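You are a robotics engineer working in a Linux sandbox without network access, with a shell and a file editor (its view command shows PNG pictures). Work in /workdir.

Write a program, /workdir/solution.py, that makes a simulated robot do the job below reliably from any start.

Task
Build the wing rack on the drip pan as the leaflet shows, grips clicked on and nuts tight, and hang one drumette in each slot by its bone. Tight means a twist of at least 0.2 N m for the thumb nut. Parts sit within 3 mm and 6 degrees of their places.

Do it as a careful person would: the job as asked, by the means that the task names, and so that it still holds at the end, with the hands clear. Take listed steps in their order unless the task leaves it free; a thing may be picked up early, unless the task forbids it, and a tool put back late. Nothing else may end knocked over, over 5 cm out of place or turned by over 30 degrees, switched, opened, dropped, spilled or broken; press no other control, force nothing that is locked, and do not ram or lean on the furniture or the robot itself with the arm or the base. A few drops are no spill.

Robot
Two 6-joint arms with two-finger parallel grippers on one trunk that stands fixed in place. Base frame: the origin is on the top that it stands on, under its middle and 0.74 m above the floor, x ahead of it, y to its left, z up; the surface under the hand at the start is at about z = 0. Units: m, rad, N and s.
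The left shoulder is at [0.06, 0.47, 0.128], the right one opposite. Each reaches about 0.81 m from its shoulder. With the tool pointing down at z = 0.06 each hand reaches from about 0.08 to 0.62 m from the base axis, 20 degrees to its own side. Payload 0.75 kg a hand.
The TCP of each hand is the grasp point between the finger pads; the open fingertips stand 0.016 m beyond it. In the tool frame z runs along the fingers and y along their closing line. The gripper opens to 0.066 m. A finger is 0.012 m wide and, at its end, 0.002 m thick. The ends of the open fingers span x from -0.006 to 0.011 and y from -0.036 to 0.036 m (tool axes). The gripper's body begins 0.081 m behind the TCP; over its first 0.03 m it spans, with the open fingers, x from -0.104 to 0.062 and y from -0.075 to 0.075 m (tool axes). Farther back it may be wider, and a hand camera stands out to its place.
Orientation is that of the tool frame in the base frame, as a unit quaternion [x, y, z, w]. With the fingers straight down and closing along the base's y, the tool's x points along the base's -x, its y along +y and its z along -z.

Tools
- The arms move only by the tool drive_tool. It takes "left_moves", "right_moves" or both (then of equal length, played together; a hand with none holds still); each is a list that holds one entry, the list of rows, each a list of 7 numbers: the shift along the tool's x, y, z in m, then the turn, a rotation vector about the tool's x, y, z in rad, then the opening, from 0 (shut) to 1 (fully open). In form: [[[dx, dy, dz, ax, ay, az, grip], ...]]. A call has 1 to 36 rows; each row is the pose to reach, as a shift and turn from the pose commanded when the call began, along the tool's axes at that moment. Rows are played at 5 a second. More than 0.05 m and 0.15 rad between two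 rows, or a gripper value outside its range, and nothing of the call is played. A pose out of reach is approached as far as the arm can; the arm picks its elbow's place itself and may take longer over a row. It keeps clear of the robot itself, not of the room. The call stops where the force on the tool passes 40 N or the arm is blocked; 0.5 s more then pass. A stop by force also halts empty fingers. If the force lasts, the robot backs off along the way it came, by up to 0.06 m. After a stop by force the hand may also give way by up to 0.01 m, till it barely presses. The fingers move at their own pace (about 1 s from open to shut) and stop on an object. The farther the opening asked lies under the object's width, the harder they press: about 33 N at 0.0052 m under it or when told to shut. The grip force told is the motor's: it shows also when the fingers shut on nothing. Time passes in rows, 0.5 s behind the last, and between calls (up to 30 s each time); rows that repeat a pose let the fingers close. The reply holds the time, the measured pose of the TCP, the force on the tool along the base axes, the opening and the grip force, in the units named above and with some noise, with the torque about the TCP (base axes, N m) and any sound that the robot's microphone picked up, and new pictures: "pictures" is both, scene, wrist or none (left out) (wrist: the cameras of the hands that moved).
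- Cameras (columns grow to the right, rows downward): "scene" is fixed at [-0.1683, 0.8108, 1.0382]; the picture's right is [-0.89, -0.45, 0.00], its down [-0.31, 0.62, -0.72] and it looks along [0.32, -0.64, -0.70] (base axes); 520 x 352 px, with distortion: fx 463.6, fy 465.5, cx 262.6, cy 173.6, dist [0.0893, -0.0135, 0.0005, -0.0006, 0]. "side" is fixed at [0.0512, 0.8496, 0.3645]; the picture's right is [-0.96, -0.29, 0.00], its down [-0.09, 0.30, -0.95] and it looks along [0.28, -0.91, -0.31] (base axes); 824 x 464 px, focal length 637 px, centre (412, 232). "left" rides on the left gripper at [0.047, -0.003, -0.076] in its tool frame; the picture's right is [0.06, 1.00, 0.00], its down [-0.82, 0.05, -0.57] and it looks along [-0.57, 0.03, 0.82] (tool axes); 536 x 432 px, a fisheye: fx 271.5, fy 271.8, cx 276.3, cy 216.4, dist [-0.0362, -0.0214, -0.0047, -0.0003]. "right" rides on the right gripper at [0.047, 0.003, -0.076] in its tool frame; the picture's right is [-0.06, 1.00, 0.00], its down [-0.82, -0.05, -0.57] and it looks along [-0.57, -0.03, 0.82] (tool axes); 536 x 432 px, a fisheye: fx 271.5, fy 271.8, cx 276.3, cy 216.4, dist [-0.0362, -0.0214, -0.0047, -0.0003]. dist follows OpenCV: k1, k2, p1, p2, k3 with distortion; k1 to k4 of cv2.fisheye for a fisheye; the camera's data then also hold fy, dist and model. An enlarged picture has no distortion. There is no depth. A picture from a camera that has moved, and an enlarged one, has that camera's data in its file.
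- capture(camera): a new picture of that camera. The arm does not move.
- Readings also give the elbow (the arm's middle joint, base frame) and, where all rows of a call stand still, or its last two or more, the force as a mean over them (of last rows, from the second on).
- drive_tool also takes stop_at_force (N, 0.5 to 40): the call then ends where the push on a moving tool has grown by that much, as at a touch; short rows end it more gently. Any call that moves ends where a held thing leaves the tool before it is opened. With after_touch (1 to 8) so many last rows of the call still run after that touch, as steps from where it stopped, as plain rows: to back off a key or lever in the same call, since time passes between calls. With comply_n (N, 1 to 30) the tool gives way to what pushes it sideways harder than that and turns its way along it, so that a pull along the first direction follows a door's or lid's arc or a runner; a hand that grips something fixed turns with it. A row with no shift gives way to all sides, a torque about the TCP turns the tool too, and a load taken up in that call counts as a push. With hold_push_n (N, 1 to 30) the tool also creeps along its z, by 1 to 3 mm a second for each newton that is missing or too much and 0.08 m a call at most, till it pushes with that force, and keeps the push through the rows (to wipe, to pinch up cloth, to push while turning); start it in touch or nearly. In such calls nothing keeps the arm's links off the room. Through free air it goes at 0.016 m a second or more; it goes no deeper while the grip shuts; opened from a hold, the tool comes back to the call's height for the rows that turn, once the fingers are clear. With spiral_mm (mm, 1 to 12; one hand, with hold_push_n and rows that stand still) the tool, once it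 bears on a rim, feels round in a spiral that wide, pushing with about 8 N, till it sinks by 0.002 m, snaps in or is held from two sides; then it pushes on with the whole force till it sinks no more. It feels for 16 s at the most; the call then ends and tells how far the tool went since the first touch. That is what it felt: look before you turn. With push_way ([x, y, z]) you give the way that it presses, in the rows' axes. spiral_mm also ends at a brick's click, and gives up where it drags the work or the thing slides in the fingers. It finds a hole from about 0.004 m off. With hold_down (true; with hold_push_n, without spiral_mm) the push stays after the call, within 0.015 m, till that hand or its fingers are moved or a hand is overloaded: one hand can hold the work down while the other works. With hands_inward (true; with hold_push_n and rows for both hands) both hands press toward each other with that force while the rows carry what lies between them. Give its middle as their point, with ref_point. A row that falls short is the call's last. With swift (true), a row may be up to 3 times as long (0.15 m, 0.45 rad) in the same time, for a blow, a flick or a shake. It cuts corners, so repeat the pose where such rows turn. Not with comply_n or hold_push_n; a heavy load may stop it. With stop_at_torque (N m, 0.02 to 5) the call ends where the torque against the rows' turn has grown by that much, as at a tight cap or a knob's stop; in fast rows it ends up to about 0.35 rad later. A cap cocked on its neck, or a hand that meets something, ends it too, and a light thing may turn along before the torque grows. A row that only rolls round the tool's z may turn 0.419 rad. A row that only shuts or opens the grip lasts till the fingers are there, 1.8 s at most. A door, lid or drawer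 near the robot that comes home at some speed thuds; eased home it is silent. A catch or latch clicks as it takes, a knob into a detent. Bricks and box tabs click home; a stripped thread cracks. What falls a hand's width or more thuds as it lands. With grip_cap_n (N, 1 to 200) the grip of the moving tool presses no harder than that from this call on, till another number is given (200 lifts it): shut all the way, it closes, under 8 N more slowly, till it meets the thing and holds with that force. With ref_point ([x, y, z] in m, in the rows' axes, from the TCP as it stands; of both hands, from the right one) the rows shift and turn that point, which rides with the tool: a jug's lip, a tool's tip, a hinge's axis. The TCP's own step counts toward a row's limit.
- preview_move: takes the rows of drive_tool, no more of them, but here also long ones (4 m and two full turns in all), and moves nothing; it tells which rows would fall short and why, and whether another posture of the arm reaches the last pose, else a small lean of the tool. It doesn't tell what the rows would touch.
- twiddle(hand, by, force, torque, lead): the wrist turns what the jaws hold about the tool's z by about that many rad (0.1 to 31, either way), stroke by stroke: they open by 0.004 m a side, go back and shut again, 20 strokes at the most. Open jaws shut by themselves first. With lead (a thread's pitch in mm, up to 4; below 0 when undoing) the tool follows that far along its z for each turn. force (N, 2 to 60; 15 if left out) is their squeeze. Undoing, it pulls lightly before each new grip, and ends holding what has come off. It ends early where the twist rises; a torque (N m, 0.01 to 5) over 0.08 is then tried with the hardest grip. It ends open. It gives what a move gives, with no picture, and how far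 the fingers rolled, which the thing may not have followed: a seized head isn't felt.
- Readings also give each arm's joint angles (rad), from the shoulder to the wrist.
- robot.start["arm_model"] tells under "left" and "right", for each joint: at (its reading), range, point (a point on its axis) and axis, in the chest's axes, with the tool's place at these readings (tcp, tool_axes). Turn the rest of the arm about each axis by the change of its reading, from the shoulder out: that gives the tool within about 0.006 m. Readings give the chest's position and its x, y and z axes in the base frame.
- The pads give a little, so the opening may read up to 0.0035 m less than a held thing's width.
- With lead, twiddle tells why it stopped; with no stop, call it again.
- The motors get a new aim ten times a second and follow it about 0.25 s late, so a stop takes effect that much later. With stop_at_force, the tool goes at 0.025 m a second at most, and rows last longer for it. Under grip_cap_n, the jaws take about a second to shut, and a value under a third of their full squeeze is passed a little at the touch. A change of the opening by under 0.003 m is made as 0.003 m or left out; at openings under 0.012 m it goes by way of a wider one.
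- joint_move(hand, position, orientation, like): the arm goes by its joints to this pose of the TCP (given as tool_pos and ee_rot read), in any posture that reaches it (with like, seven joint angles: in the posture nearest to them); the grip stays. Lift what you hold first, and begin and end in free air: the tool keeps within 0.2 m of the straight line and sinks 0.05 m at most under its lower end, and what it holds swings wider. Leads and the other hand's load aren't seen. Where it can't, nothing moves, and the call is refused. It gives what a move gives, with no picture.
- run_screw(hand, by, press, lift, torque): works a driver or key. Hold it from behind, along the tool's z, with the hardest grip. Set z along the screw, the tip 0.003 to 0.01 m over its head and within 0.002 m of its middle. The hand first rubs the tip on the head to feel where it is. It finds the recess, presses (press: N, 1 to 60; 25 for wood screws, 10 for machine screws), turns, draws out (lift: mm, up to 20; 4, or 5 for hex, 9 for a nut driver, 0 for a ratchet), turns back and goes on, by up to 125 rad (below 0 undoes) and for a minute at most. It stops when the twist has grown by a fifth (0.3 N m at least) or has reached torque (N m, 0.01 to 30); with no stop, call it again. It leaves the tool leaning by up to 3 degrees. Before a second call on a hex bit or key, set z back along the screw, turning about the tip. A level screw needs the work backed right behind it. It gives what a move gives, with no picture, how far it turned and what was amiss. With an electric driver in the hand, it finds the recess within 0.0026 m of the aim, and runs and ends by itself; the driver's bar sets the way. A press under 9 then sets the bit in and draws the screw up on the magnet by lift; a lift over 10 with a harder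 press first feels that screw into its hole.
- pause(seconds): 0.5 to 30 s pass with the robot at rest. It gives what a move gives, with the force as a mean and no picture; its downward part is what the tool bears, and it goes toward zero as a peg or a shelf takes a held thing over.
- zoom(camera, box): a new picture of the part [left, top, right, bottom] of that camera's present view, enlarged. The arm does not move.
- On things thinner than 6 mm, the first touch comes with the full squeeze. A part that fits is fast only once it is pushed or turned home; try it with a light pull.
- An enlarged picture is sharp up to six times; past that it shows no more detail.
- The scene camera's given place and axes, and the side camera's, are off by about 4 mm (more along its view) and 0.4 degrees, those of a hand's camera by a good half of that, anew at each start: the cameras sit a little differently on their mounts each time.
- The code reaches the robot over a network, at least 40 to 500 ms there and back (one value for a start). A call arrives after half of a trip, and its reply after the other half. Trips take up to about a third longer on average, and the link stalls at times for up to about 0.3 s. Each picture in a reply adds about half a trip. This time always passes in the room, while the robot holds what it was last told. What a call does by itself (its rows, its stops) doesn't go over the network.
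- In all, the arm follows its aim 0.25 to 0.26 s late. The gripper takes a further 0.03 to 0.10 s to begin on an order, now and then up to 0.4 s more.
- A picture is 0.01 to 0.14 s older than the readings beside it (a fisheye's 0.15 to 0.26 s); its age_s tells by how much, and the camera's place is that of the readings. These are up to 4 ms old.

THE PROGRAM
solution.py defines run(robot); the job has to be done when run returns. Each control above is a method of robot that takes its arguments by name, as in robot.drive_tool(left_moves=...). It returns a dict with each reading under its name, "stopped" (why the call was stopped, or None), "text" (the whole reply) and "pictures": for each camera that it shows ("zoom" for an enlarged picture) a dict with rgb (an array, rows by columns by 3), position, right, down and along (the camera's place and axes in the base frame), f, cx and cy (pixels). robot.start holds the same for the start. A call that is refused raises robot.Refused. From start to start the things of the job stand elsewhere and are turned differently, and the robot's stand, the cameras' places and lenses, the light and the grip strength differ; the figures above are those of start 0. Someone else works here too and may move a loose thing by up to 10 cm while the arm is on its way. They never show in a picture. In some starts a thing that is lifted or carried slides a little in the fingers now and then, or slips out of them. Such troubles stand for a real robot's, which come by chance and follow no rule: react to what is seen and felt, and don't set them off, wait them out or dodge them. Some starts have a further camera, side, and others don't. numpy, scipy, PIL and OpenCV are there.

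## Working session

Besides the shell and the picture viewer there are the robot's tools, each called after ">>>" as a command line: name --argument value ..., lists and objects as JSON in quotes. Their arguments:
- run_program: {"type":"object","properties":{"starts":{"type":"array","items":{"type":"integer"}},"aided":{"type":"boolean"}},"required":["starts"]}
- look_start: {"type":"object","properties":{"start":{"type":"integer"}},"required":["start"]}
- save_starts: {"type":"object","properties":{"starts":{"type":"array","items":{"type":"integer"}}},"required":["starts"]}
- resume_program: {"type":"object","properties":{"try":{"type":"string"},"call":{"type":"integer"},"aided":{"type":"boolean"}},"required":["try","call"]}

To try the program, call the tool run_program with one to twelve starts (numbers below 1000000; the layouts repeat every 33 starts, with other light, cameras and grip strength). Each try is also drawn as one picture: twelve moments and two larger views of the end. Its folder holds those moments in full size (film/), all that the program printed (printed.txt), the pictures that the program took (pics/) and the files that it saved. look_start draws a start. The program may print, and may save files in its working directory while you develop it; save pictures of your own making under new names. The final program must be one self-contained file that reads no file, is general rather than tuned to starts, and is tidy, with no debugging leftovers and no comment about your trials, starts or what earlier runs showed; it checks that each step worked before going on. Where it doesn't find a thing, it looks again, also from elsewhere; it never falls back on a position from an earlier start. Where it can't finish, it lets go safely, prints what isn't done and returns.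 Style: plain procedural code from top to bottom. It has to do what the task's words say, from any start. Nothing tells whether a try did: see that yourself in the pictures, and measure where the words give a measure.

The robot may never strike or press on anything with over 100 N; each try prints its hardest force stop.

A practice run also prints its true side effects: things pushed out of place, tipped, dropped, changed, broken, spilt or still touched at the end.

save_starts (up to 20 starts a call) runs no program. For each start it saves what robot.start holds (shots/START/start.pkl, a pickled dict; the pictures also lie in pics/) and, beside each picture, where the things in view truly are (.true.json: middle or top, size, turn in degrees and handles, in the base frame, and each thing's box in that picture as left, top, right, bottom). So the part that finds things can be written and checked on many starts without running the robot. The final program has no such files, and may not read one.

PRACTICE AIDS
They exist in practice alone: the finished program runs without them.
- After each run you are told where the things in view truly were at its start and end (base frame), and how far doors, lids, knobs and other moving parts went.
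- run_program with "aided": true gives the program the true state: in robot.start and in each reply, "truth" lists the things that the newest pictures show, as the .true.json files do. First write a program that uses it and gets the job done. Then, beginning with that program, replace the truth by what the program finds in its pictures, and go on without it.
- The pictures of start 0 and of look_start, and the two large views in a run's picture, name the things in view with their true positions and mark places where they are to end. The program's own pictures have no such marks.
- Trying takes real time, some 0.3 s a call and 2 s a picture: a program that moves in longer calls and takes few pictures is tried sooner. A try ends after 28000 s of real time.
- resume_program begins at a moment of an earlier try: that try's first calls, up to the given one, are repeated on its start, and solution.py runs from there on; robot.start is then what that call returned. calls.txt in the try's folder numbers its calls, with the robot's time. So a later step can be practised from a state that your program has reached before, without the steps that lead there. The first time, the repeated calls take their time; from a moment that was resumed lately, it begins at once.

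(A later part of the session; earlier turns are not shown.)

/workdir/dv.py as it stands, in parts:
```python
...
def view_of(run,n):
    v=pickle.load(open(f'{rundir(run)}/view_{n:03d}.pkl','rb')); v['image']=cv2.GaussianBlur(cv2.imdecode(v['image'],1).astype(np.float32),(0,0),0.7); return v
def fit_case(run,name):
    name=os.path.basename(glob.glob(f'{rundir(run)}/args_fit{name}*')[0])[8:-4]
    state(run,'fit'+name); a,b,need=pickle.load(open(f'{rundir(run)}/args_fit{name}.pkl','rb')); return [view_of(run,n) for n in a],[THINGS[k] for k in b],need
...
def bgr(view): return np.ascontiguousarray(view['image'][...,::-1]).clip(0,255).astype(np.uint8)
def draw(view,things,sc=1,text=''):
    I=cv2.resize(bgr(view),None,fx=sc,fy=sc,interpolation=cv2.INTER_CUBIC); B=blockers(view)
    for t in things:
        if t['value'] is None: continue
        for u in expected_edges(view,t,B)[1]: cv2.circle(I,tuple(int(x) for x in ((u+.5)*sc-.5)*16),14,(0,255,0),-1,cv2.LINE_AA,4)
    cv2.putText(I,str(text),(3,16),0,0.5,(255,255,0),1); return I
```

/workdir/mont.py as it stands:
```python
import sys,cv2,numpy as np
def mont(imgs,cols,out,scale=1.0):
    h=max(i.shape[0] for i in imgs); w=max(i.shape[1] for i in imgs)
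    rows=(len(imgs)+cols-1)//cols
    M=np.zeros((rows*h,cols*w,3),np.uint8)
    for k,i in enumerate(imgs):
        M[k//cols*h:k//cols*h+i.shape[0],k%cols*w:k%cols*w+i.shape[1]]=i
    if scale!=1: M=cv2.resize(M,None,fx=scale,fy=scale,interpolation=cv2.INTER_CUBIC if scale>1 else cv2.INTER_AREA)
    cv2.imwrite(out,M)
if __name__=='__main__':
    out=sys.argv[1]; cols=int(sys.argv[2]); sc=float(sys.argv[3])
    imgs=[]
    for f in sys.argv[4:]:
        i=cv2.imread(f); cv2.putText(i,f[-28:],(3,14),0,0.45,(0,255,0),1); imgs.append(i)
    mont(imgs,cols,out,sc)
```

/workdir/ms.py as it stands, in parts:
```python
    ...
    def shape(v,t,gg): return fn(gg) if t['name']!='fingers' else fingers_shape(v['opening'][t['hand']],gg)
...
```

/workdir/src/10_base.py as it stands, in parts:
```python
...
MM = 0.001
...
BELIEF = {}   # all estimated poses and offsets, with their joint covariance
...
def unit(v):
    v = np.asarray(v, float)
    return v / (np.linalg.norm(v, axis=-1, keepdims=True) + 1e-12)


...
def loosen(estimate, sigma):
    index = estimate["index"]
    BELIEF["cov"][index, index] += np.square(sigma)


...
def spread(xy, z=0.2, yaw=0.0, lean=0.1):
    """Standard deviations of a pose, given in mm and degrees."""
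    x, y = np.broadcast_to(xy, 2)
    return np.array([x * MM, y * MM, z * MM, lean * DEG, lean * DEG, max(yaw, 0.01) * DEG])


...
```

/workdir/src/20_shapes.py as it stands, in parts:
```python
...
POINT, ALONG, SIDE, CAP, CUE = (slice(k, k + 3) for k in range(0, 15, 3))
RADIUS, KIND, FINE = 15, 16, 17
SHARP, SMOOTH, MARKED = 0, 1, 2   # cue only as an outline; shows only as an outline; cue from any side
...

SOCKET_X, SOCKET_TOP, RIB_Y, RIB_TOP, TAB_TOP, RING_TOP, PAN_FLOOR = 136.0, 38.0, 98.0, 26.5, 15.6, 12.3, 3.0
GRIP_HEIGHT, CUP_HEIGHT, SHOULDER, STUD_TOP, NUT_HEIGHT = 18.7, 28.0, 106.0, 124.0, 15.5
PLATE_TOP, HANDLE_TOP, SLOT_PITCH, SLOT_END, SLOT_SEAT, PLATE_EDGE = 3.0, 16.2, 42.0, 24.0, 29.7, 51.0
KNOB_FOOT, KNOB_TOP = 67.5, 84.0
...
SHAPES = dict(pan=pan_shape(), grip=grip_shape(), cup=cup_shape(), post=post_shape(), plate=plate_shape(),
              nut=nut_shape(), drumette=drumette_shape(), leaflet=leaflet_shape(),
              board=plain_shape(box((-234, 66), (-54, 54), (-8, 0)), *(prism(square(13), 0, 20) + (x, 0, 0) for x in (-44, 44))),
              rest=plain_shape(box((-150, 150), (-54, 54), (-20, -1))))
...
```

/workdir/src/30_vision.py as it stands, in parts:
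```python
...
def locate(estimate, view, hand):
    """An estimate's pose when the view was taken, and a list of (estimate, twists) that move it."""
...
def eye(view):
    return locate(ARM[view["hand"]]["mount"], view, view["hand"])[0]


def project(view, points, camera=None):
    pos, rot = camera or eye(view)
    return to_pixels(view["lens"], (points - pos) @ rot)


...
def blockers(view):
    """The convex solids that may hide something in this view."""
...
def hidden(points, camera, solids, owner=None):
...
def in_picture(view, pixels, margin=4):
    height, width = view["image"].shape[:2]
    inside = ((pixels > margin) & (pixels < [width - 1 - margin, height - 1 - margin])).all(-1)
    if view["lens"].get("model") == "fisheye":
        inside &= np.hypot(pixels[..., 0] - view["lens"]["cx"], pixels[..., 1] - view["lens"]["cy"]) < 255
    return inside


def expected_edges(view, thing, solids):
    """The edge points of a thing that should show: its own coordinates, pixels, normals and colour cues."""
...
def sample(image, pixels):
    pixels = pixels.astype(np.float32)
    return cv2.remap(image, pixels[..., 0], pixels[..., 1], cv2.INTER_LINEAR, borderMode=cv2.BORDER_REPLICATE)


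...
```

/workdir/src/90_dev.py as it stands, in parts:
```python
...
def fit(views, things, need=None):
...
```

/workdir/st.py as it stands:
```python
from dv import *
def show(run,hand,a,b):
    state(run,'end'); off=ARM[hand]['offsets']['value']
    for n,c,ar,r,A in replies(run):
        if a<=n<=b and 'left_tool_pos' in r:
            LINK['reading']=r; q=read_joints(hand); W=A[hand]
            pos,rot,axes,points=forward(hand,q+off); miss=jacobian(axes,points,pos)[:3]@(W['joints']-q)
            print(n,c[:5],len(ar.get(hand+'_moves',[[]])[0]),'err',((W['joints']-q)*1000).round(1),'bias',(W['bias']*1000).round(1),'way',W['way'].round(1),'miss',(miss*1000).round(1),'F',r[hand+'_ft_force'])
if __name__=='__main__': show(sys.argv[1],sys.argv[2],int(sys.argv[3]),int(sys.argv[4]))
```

View /workdir/v/a.png

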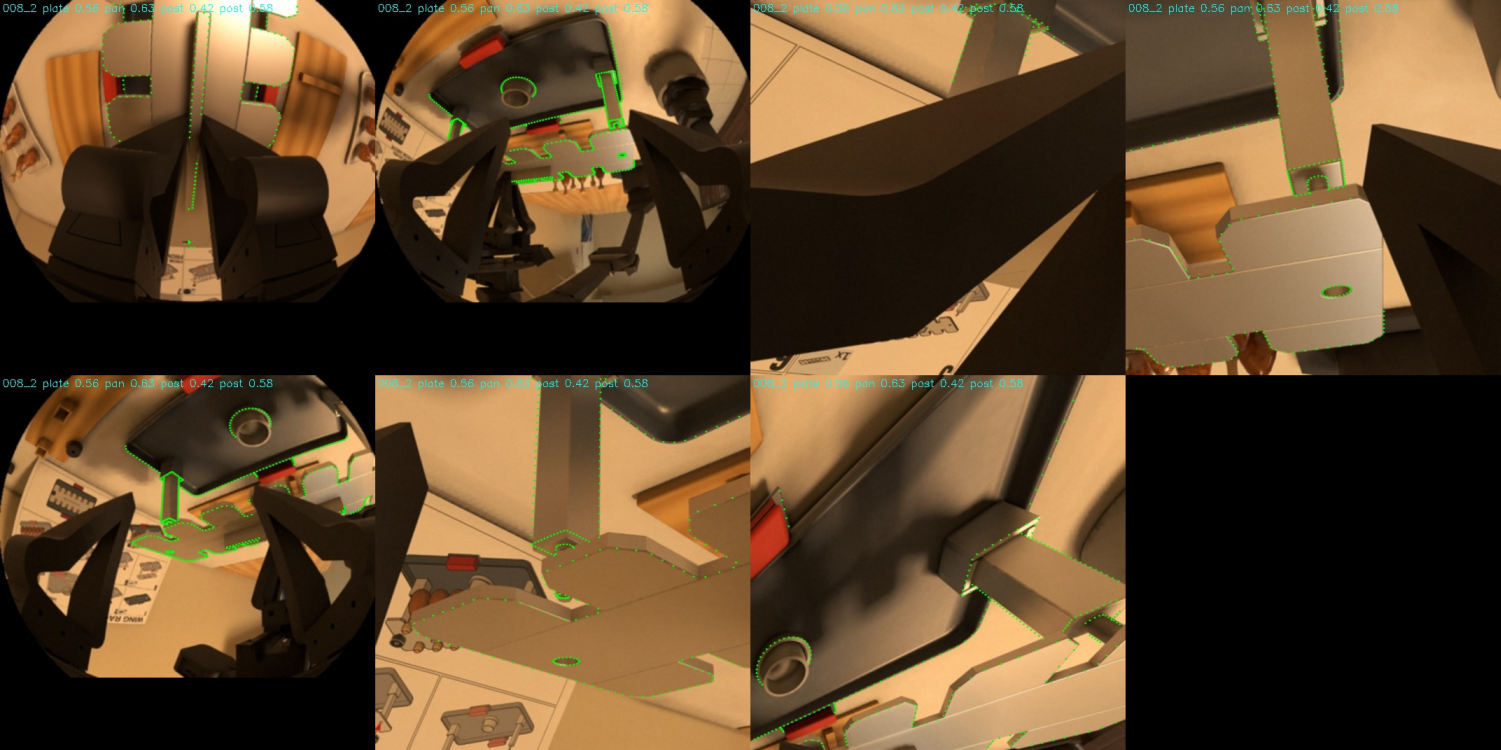

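```bash
cd /workdir && python st.py 018 left 339 375 | cut -c1-220
```

```text
341 drive 5 err [ 3.4  6.4 15.6  2.4 -7.4 -6.2] bias [0.  1.9 1.  0.  0.  0. ] way [ 0.3  1.   1.   1.  -1.   1. ] miss [-2.3 -0.6 -8.1] F [-1.4, 4.7, 6.0]
342 drive 2 err [  8.2   6.9   4.  -12.2   6.9  -0.7] bias [ 0.   8.2 16.7 10.4 -6.9 -6.2] way [ 0.3  1.   1.   1.  -1.  -1. ] miss [-2.6  0.8 -5.1] F [2.2, 1.0, 11.1]
343 drive 2 err [ 6.3  9.1 -5.6 -6.9 12.   0.5] bias [ 8.2 17.4 16.7 -1.8  2.8 -6.2] way [ 1.  1.  1.  1. -1. -1.] miss [-2.5  0.5 -3.5] F [1.0, 0.1, 11.3]
344 drive 2 err [ 5.8  1.8  6.7 -5.2 -3.   6.4] bias [14.5 23.7 16.7 -7.5  9.4 -6.2] way [ 1.  1.  1.  1. -1. -1.] miss [-2.1 -0.6 -3. ] F [1.2, 2.8, 13.2]
345 drive 2 err [ 1.8  0.6  5.6  1.7 -6.8  1.9] bias [ 20.3  25.6  23.3 -10.9   7.5   0.1] way [ 1.  1.  1.  1. -1.  1.] miss [-1.  -1.1 -2. ] F [1.4, 4.5, 13.9]
346 drive 2 err [ 1.5  5.4 -4.9  2.1  3.3 -0.5] bias [20.3 25.6 23.3 -6.5  5.5  0.1] way [ 1.  1.  1.  1. -1.  1.] miss [-1.1 -0.6 -1.5] F [3.8, -0.6, 14.8]
347 drive 2 err [ 0.6  4.6 -4.4  2.9  1.7 -5.2] bias [20.3 25.6 23.3 -2.6  5.4  0.1] way [ 1.  1.  1.  1. -1.  1.] miss [-0.7 -0.7 -1.3] F [2.4, 5.3, 11.2]
348 drive 2 err [  1.3   7.5 -13.2  -1.7   8.1  -3.6] bias [20.3 25.6 23.3  0.1  4.5 -5. ] way [ 1.  1.  1.  1. -1. -1.] miss [-0.2 -0.5 -0.3] F [3.3, 1.5, 14.7]
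349 drive 3 err [  1.1  20.4 -11.1  -6.5  10.7  -3.4] bias [20.3 25.6 23.3  0.1  4.5 -5. ] way [ 1. -1.  1.  1. -1. -1.] miss [ 0.6  0.3 -8. ] F [3.3, -4.3, 14.2]
350 drive 3 err [  0.9  24.  -19.7  -7.2  17.5  -1.7] bias [20.3 25.6 23.3  0.1  4.5 -5. ] way [ 1. -1.  1.  1. -1. -1.] miss [ 0.8  0.4 -7.5] F [4.0, -4.5, 16.4]
351 drive 3 err [  0.9  19.5 -11.1  -8.8   6.3  -1.9] bias [20.3 25.6 23.3  0.1  4.5 -5. ] way [ 1. -1.  1.  1. -1. -1.] miss [ 1.4 -0.3 -7.5] F [2.8, 3.0, 10.5]
352 drive 4 err [  2.1 -27.4  37.5  -1.5 -35.5   6.2] bias [20.3 25.6 23.3  0.1  4.5 -5. ] way [ 1.  -1.  -1.   1.   1.  -0.8] miss [-0.2 -1.9  4.2] F [-0.3, 9.6, -1.4]
353 drive 5 err [  2.5 -33.7  24.2   0.8 -10.7   7.1] bias [ 0.  25.6 23.3  0.   0.   0. ] way [ 1.  -1.  -0.9  1.   1.  -0.8] miss [-2.1  1.1 11.6] F [3.4, -5.6, 2.8]
355 drive 0 err [ -3.  -37.6  30.4  -0.1 -21.9   7.5] bias [ 0.  25.6 23.3  0.   0.   0. ] way [ 1.  -1.  -0.9  1.   1.  -0.8] miss [ 1.4  1.  11.9] F [1.3, -2.3, -2.4]
359 drive 0 err [  9.3 -36.7  26.9   3.4 -22.2   4.6] bias [ 0.  25.6 23.3  0.   0.   0. ] way [ 1.  -1.  -0.9  1.   1.  -0.8] miss [-5.3 -2.2 12.4] F [0.0, 3.5, -3.3]
363 drive 5 err [ 12.8 -13.   17.7  -2.5 -28.5   3.7] bias [ 0.  25.6 23.3  0.   0.   0. ] way [ 0.3  1.   1.   0.9 -1.   1. ] miss [-5.  -5.3  1.9] F [1.5, 2.0, 16.2]
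364 drive 2 err [ 11.3   9.4 -24.8   1.7   8.2  -1.4] bias [ 12.8  12.6  41.   -2.5 -28.5   3.7] way [ 1.  -1.   1.   0.9 -1.   1. ] miss [-5.3 -4.3  2.1] F [2.0, 2.3, 10.3]
365 drive 2 err [12.1 -8.4  8.9  3.7 -7.  -7.8] bias [ 24.   21.9  16.2  -1.3 -22.5   3.7] way [ 1.   1.  -1.   0.9 -1.   1. ] miss [-6.9 -2.8  2.1] F [-0.7, 17.3, 8.9]
366 drive 2 err [ 11.1   4.4 -15.3   7.1  12.1  -0.5] bias [ 36.1  13.5  25.1   1.4 -27.6  -4.1] way [ 1.  -1.   1.   0.9 -1.  -1. ] miss [-7.1 -2.6  2. ] F [4.8, 5.0, 6.5]
367 drive 2 err [ 11.2   8.4 -22.7   6.4  17.5  -0.7] bias [ 47.2  17.9   9.8   8.3 -15.9  -4.1] way [ 1.   1.  -1.   0.9 -1.  -1. ] miss [-7.  -2.6  2. ] F [2.4, 13.9, 3.6]
368 drive 2 err [11.4 -4.7  2.2  2.9 -2.1 -0.8] bias [ 58.4  26.2 -12.8  14.6   1.6  -4.1] way [ 1.   1.  -1.   0.9 -1.  -1. ] miss [-6.4 -2.6  2. ] F [2.8, 15.4, 1.6]
369 drive 2 err [ 11.7 -14.3  20.5   2.5 -15.2   1.7] bias [ 69.8  26.2 -12.8  16.4   1.2  -4.1] way [ 1.   1.  -1.   0.9 -1.  -1. ] miss [-6.5 -2.6  1.9] F [4.8, 17.1, 2.9]
370 drive 2 err [ 9.8 -5.5  3.8  3.7 -4.8 -2.2] bias [ 81.5  11.9   7.6  18.9 -14.   -4.1] way [ 1.  -1.   1.   0.9 -1.  -1. ] miss [-5.6 -2.6  2. ] F [10.6, 3.2, 5.0]
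371 drive 2 err [ 9.1 -7.3  7.1  4.4 -8.2 -0.7] bias [ 91.4  11.9   7.6  21.2 -15.2  -4.1] way [ 1.  -1.   1.   0.9 -1.  -1. ] miss [-5.3 -2.7  1.9] F [9.2, 11.0, -1.6]
372 drive 3 err [ 8.2  6.1 11.1  2.2 -9.3 -1. ] bias [ 91.4  11.9   7.6  21.2 -15.2  -4.1] way [ 1.  -1.   1.   0.9 -1.  -1. ] miss [-4.5 -2.2 -6.7] F [11.2, 6.4, 10.6]
373 drive 3 err [ 7.7 17.1 -9.6  1.9  6.8 -1.8] bias [ 91.4  11.9   7.6  21.2 -15.2  -4.1] way [ 1.  -1.   1.   0.9 -1.  -1. ] miss [-4.2 -2.1 -6.6] F [9.3, 12.3, 8.4]
374 drive 3 err [ 6.9 12.   0.4  3.4 -1.9 -4.2] bias [ 91.4  11.9   7.6  21.2 -15.2  -4.1] way [ 1.  -1.   1.   0.9 -1.  -1. ] miss [-4.  -2.2 -6.8] F [10.1, 8.9, 6.3]
375 drive 4 err [  5.5  -1.9 -18.5   3.6   3.1  -2.3] bias [ 91.4  11.9   7.6  21.2 -15.2  -4.1] way [ 1.  -1.  -1.   0.9  1.  -0.8] miss [-2.8 -3.1  6.4] F [8.9, 14.6, -5.8]
```

```bash
cd /workdir && python - <<'E'
import json,glob
f=glob.glob('shots/0/**/*scene*.true.json',recursive=True)[0]
d=json.load(open(f))
for t in (d if isinstance(d,list) else d.get('things',d)):
    if 'drum' not in str(t.get('name')): print(t)
E
cat > t40.py <<'E'
from dv import *
views,things,need=fit_case('018','008')
fit(views,things,need)
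ims=[draw(views[k],things,1.0) for k in (3,5)]
print([i.shape for i in ims])
mont(ims,2,'v/a.png',1)
E
python t40.py
```

```text
{'name': 'drip pan', 'centre': [0.373, -0.04, 0.019], 'size': [0.216, 0.31, 0.038], 'yaw': -90.0, 'tilt': 0, 'foot_top_z': [0.0, 0.038], 'box': [172, 159, 284, 221]}
{'name': 'steam cup', 'centre': [0.094, -0.151, 0.014], 'size': [0.045, 0.045, 0.028], 'yaw': -116.0, 'tilt': 0, 'foot_top_z': [0.0, 0.028], 'box': [317, 182, 333, 199]}
{'name': 'rack post', 'centre': [0.416, -0.235, 0.07], 'size': [0.016, 0.016, 0.124], 'yaw': -93.0, 'tilt': 0, 'foot_top_z': [0.008, 0.132], 'box': [242, 115, 249, 143]}
{'name': 'rack post', 'centre': [0.504, -0.24, 0.07], 'size': [0.016, 0.016, 0.124], 'yaw': -93.0, 'tilt': 0, 'foot_top_z': [0.008, 0.132]}
{'name': 'slotted rack plate', 'centre': [0.321, 0.145, 0.03], 'size': [0.102, 0.298, 0.02], 'yaw': -90.0, 'tilt': 0, 'foot_top_z': [0.02, 0.04], 'box': [157, 201, 266, 265]}
[(536, 536, 3), (536, 536, 3)]
```

View /workdir/v/a.png

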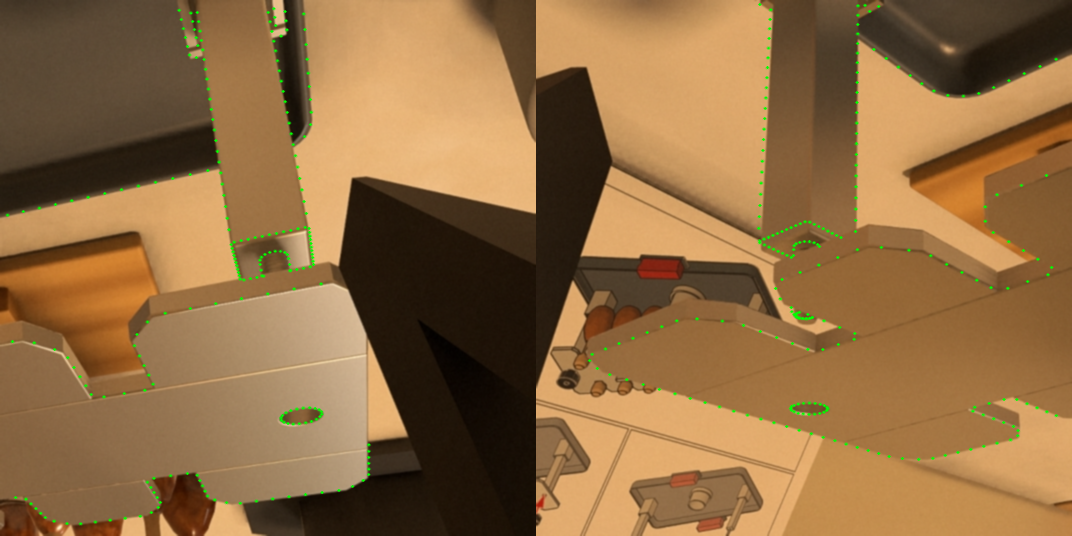

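```bash
cd /workdir && cat > t41.py <<'E'
from dv import *
def part_z(run,name,edges,pick=None,sig=3):
    views,things,need=fit_case(run,name)
    fit(views,things,need)
    pl=things[0]
    out=[]
    for v in views:
        cov=BELIEF['cov'].copy(); 
        res=[]
        for e in edges:
            sh=dict(pl['shape'],edges=e); old=pl['shape']; pl['shape']=sh
            val=pl['value']
            own,pix,nor,cues=expected_edges(v,pl,[s for s in blockers(v) if s[0] is not pl])
            pl['shape']=old
            if len(own)<8: res.append(None); continue
            pos,rot=locate(pl,v,pl['hand'])[0]
            zs=np.arange(-5,5.01,0.1); sc=[]
            G=np.log(v['image']+10).mean(2); gx=cv2.Sobel(G,-1,1,0); gy=cv2.Sobel(G,-1,0,1)
            for z in zs:
                p=project(v,(own+[0,0,z*MM])@rot.T+pos)
                sc.append(np.abs(sample(gx,p[None])[0]*nor[:,0]+sample(gy,p[None])[0]*nor[:,1]).clip(0,0.5).mean())
            sc=np.array(sc); pk=[k for k in range(1,len(sc)-1) if sc[k]>sc[k-1] and sc[k]>=sc[k+1]]; pk=sorted(pk,key=lambda k:-sc[k])[:2]
            res.append((len(own),[(round(zs[k],1),round(float(sc[k]),2)) for k in pk]))
        print(v['n'],round(v['lens']['f']),res)
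E0=SHAPES['plate']['edges']
top=E0[np.abs(E0[:,2]-0.003)<1e-6]; hand=E0[E0[:,2]>0.01]
low=top.copy(); low[:,2]=-0.002; low[:,CAP]=[0,0,-1]; low[:,ALONG]*=-1; low[:,KIND]=SMOOTH
for n in ('008','015'): part_z('018',n,[top,low,hand])
E
python t41.py | sed 's/np.float64//g'
cat > t42.py <<'E'
from dv import *
ims=[]
for n in (10,12,17,19):
    v=view_of('017',n); I=bgr(v); print(I.shape,v['lens']['f']); ims.append(cv2.resize(I,(536,536)) if I.shape[0]!=536 else I)
for n in (8,13):
    v=view_of('017',n); I=bgr(v); print(I.shape,v['lens']['f']); ims.append(cv2.resize(I,None,fx=536/max(I.shape),fy=536/max(I.shape)))
mont(ims,3,'v/a.png',1)
E
python t42.py
```

```text
2 272 [(95, [((0.2), 0.48), ((2.4), 0.38)]), (23, [((3.7), 0.45), ((0.7), 0.45)]), (49, [((-1.7), 0.4), ((-1.4), 0.4)])]
3 272 [(162, [((-0.7), 0.42), ((0.1), 0.41)]), (69, [((4.3), 0.42), ((1.3), 0.36)]), (32, [((3.4), 0.49), ((3.0), 0.49)])]
4 975 [None, None, None]
5 940 [(90, [((0.3), 0.49), ((1.6), 0.2)]), (35, [((1.5), 0.33), ((2.3), 0.18)]), None]
6 272 [(216, [((-0.4), 0.4), ((-3.4), 0.26)]), (115, [((1.4), 0.41), ((0.6), 0.38)]), (26, [((2.6), 0.5), ((3.2), 0.5)])]
7 1051 [(117, [((-0.1), 0.38), ((0.2), 0.37)]), (53, [((1.4), 0.34), ((4.8), 0.32)]), None]
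8 274 [(70, [((0.4), 0.48), ((-0.2), 0.39)]), (54, [((1.3), 0.43), ((4.8), 0.39)]), None]
9 272 [(95, [((0.4), 0.48), ((-0.6), 0.47)]), (23, [((2.2), 0.47), ((2.9), 0.46)]), (48, [((-1.9), 0.39), ((-1.7), 0.39)])]
10 272 [(163, [((-1.2), 0.44), ((-0.2), 0.43)]), (71, [((3.8), 0.43), ((4.8), 0.4)]), (32, [((1.1), 0.47), ((3.2), 0.46)])]
11 989 [None, None, None]
12 950 [(94, [((-0.3), 0.46), ((-0.5), 0.43)]), (39, [((4.9), 0.48), ((4.5), 0.37)]), None]
13 272 [(246, [((-0.4), 0.41), ((-4.6), 0.24)]), (122, [((4.6), 0.42), ((1.3), 0.4)]), (31, [((2.9), 0.33), ((1.0), 0.31)])]
14 1049 [(118, [((-0.1), 0.37), ((0.2), 0.35)]), (52, [((4.7), 0.29), ((1.3), 0.28)]), None]
15 274 [(117, [((0.7), 0.45), ((0.3), 0.44)]), (75, [((1.4), 0.38), ((-4.9), 0.21)]), None]
(536, 536, 3) 927.7
(536, 536, 3) 905.7
(536, 536, 3) 937.0
(536, 536, 3) 921.1
(536, 536, 3) 926.9
(536, 536, 3) 936.1
```

View /workdir/v/a.png

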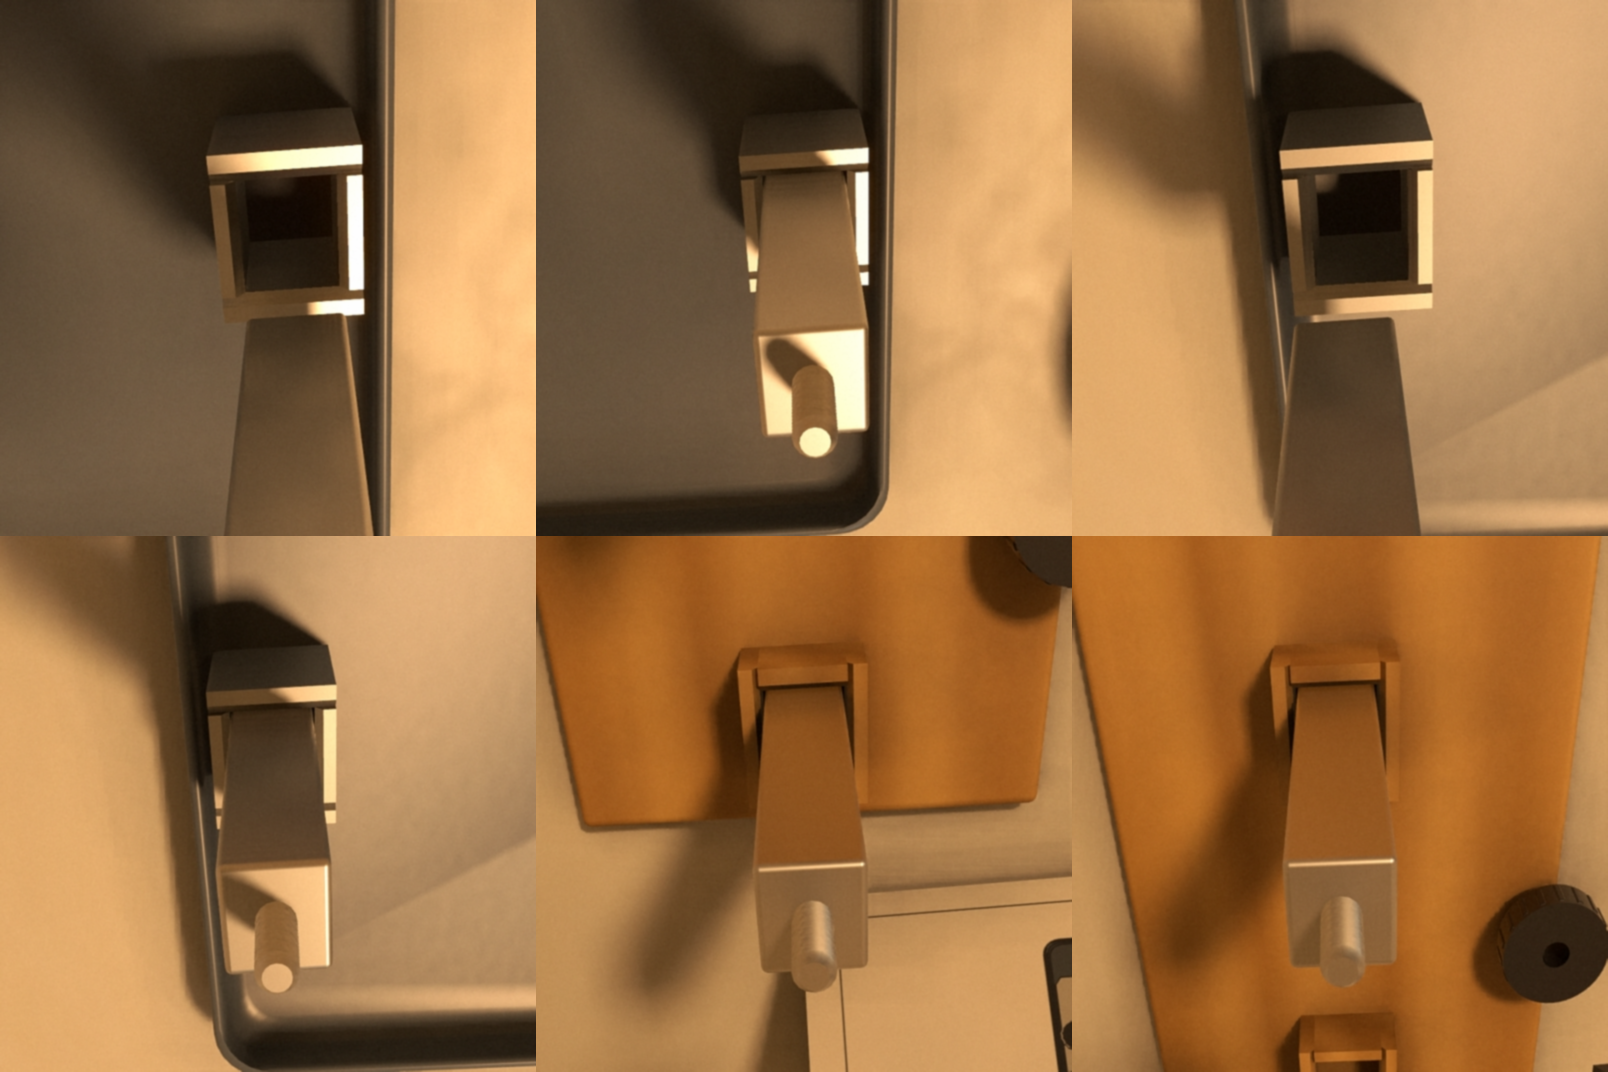

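```bash
cd /workdir && cat > t43.py <<'E'
from dv import *
# handle size from several views, with the plate fitted on its outline alone
E0=SHAPES['plate']['edges']; top=E0[np.abs(E0[:,2]-PLATE_TOP*MM)<1e-6]
cases=[]
for run,name in (('018','008'),('018','015'),('018','001'),('017','020')):
    views,things,need=fit_case(run,name); pl=things[0]; pl['shape']=dict(pl['shape'],edges=top)
    loosen(pl,spread(1,2,0.3,0.5))
    print(fit(views,things,need), pl['value'][0]*1000)
    for v in views:
        pos,rot=locate(pl,v,pl['hand'])[0]; cam=eye(v); B=[s for s in blockers(v) if s[0] is not pl]
        G=np.log(v['image']+10).mean(2); gx=cv2.Sobel(G,-1,1,0); gy=cv2.Sobel(G,-1,0,1)
        for side in (1,-1):
            out=[]
            xs=np.linspace(-55,55,40)
            def prof(y,z):
                P=np.c_[xs,np.full(40,y*side),np.full(40,z)]*MM@rot.T+pos; p=project(v,P,cam); ok=in_picture(v,p)&~hidden(P,cam[0],B)
                if ok.sum()<6: return np.nan
                d=project(v,P+1e-4*rot[:,0],cam)-p; n=unit(d[:,::-1]*[-1,1])
                return abs((sample(gx,p[None])[0]*n[:,0]+sample(gy,p[None])[0]*n[:,1])[ok].mean())
            ys=np.arange(0.5,6,0.1); sc=np.array([prof(y,PLATE_TOP+16) for y in ys])
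            if np.isnan(sc).all(): continue
            pk=sorted([k for k in range(1,len(sc)-1) if sc[k]>sc[k-1] and sc[k]>=sc[k+1]],key=lambda k:-sc[k])[:2]
            print('  ',v['n'],round(v['lens']['f']),'side',side,'cam',((cam[0]-pos)@rot*1000).round(),[(round(float(ys[k]),1),round(float(sc[k]),2)) for k in pk])
E
sed -i 's/^PLATE_TOP, HANDLE_TOP, SLOT_PITCH, SLOT_END, SLOT_SEAT, PLATE_EDGE = 3.0, 16.2,/PLATE_TOP, HANDLE_TOP, SLOT_PITCH, SLOT_END, SLOT_SEAT, PLATE_EDGE = 4.0, 20.0,/; s/15.6, 12.3, 3.0$/15.6, 12.3, 4.0/' src/20_shapes.py; grep -n "PAN_FLOOR =\|PLATE_EDGE =" src/20_shapes.py; python t43.py; python - <<'E'
from dv import *
v=view_of('018',2); I=cv2.resize(bgr(v)[:330,200:360],None,fx=3,fy=3,interpolation=cv2.INTER_CUBIC)
w=view_of('018',1); J=cv2.resize(bgr(w)[:330,150:420],None,fx=3,fy=3,interpolation=cv2.INTER_CUBIC)
cv2.imwrite('v/a.png',np.hstack([I,J]))
E
```

```text
102:SOCKET_X, SOCKET_TOP, RIB_Y, RIB_TOP, TAB_TOP, RING_TOP, PAN_FLOOR = 136.0, 38.0, 98.0, 26.5, 15.6, 12.3, 4.0
104:PLATE_TOP, HANDLE_TOP, SLOT_PITCH, SLOT_END, SLOT_SEAT, PLATE_EDGE = 4.0, 20.0, 42.0, 24.0, 29.7, 51.0
[0.6  0.63 0.5  0.58] [ 2.53  0.34 21.66]
   2 272 side 1 cam [-47.  -4. 100.] [(2.4, 0.53), (3.2, 0.2)]
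   2 272 side -1 cam [-47.  -4. 100.] [(3.2, 1.97), (2.4, 1.75)]
   3 272 side 1 cam [-135. -182.   79.] [(1.9, 0.89)]
   3 272 side -1 cam [-135. -182.   79.] [(2.3, 1.61)]
   6 272 side 1 cam [ -20. -157.   75.] [(1.2, 1.56)]
   6 272 side -1 cam [ -20. -157.   75.] []
[0.61 0.63 0.58 0.64] [ 2.64  0.4  21.49]
   9 272 side 1 cam [-47.  -4. 100.] [(2.3, 0.5), (3.1, 0.17)]
   9 272 side -1 cam [-47.  -4. 100.] [(2.5, 1.87), (3.3, 1.82)]
   10 272 side 1 cam [-135. -186.   95.] [(5.5, 0.68)]
   10 272 side -1 cam [-135. -186.   95.] [(4.1, 1.07)]
   13 272 side 1 cam [ -26. -159.   92.] [(1.4, 0.66), (3.0, 0.54)]
   13 272 side -1 cam [ -26. -159.   92.] [(3.3, 0.41), (4.9, 0.38)]
[0.7] [315.42 143.45  19.5 ]
   1 272 side 1 cam [-47.  -3. 147.] [(2.2, 0.48), (3.4, 0.17)]
   1 272 side -1 cam [-47.  -3. 147.] [(2.3, 1.14), (5.6, 0.29)]
[0.71] [315.24 143.49  19.64]
   20 272 side 1 cam [-47.  -3. 147.] [(2.2, 0.49), (3.4, 0.21)]
   20 272 side -1 cam [-47.  -3. 147.] [(2.3, 1.13), (5.7, 0.28)]
```

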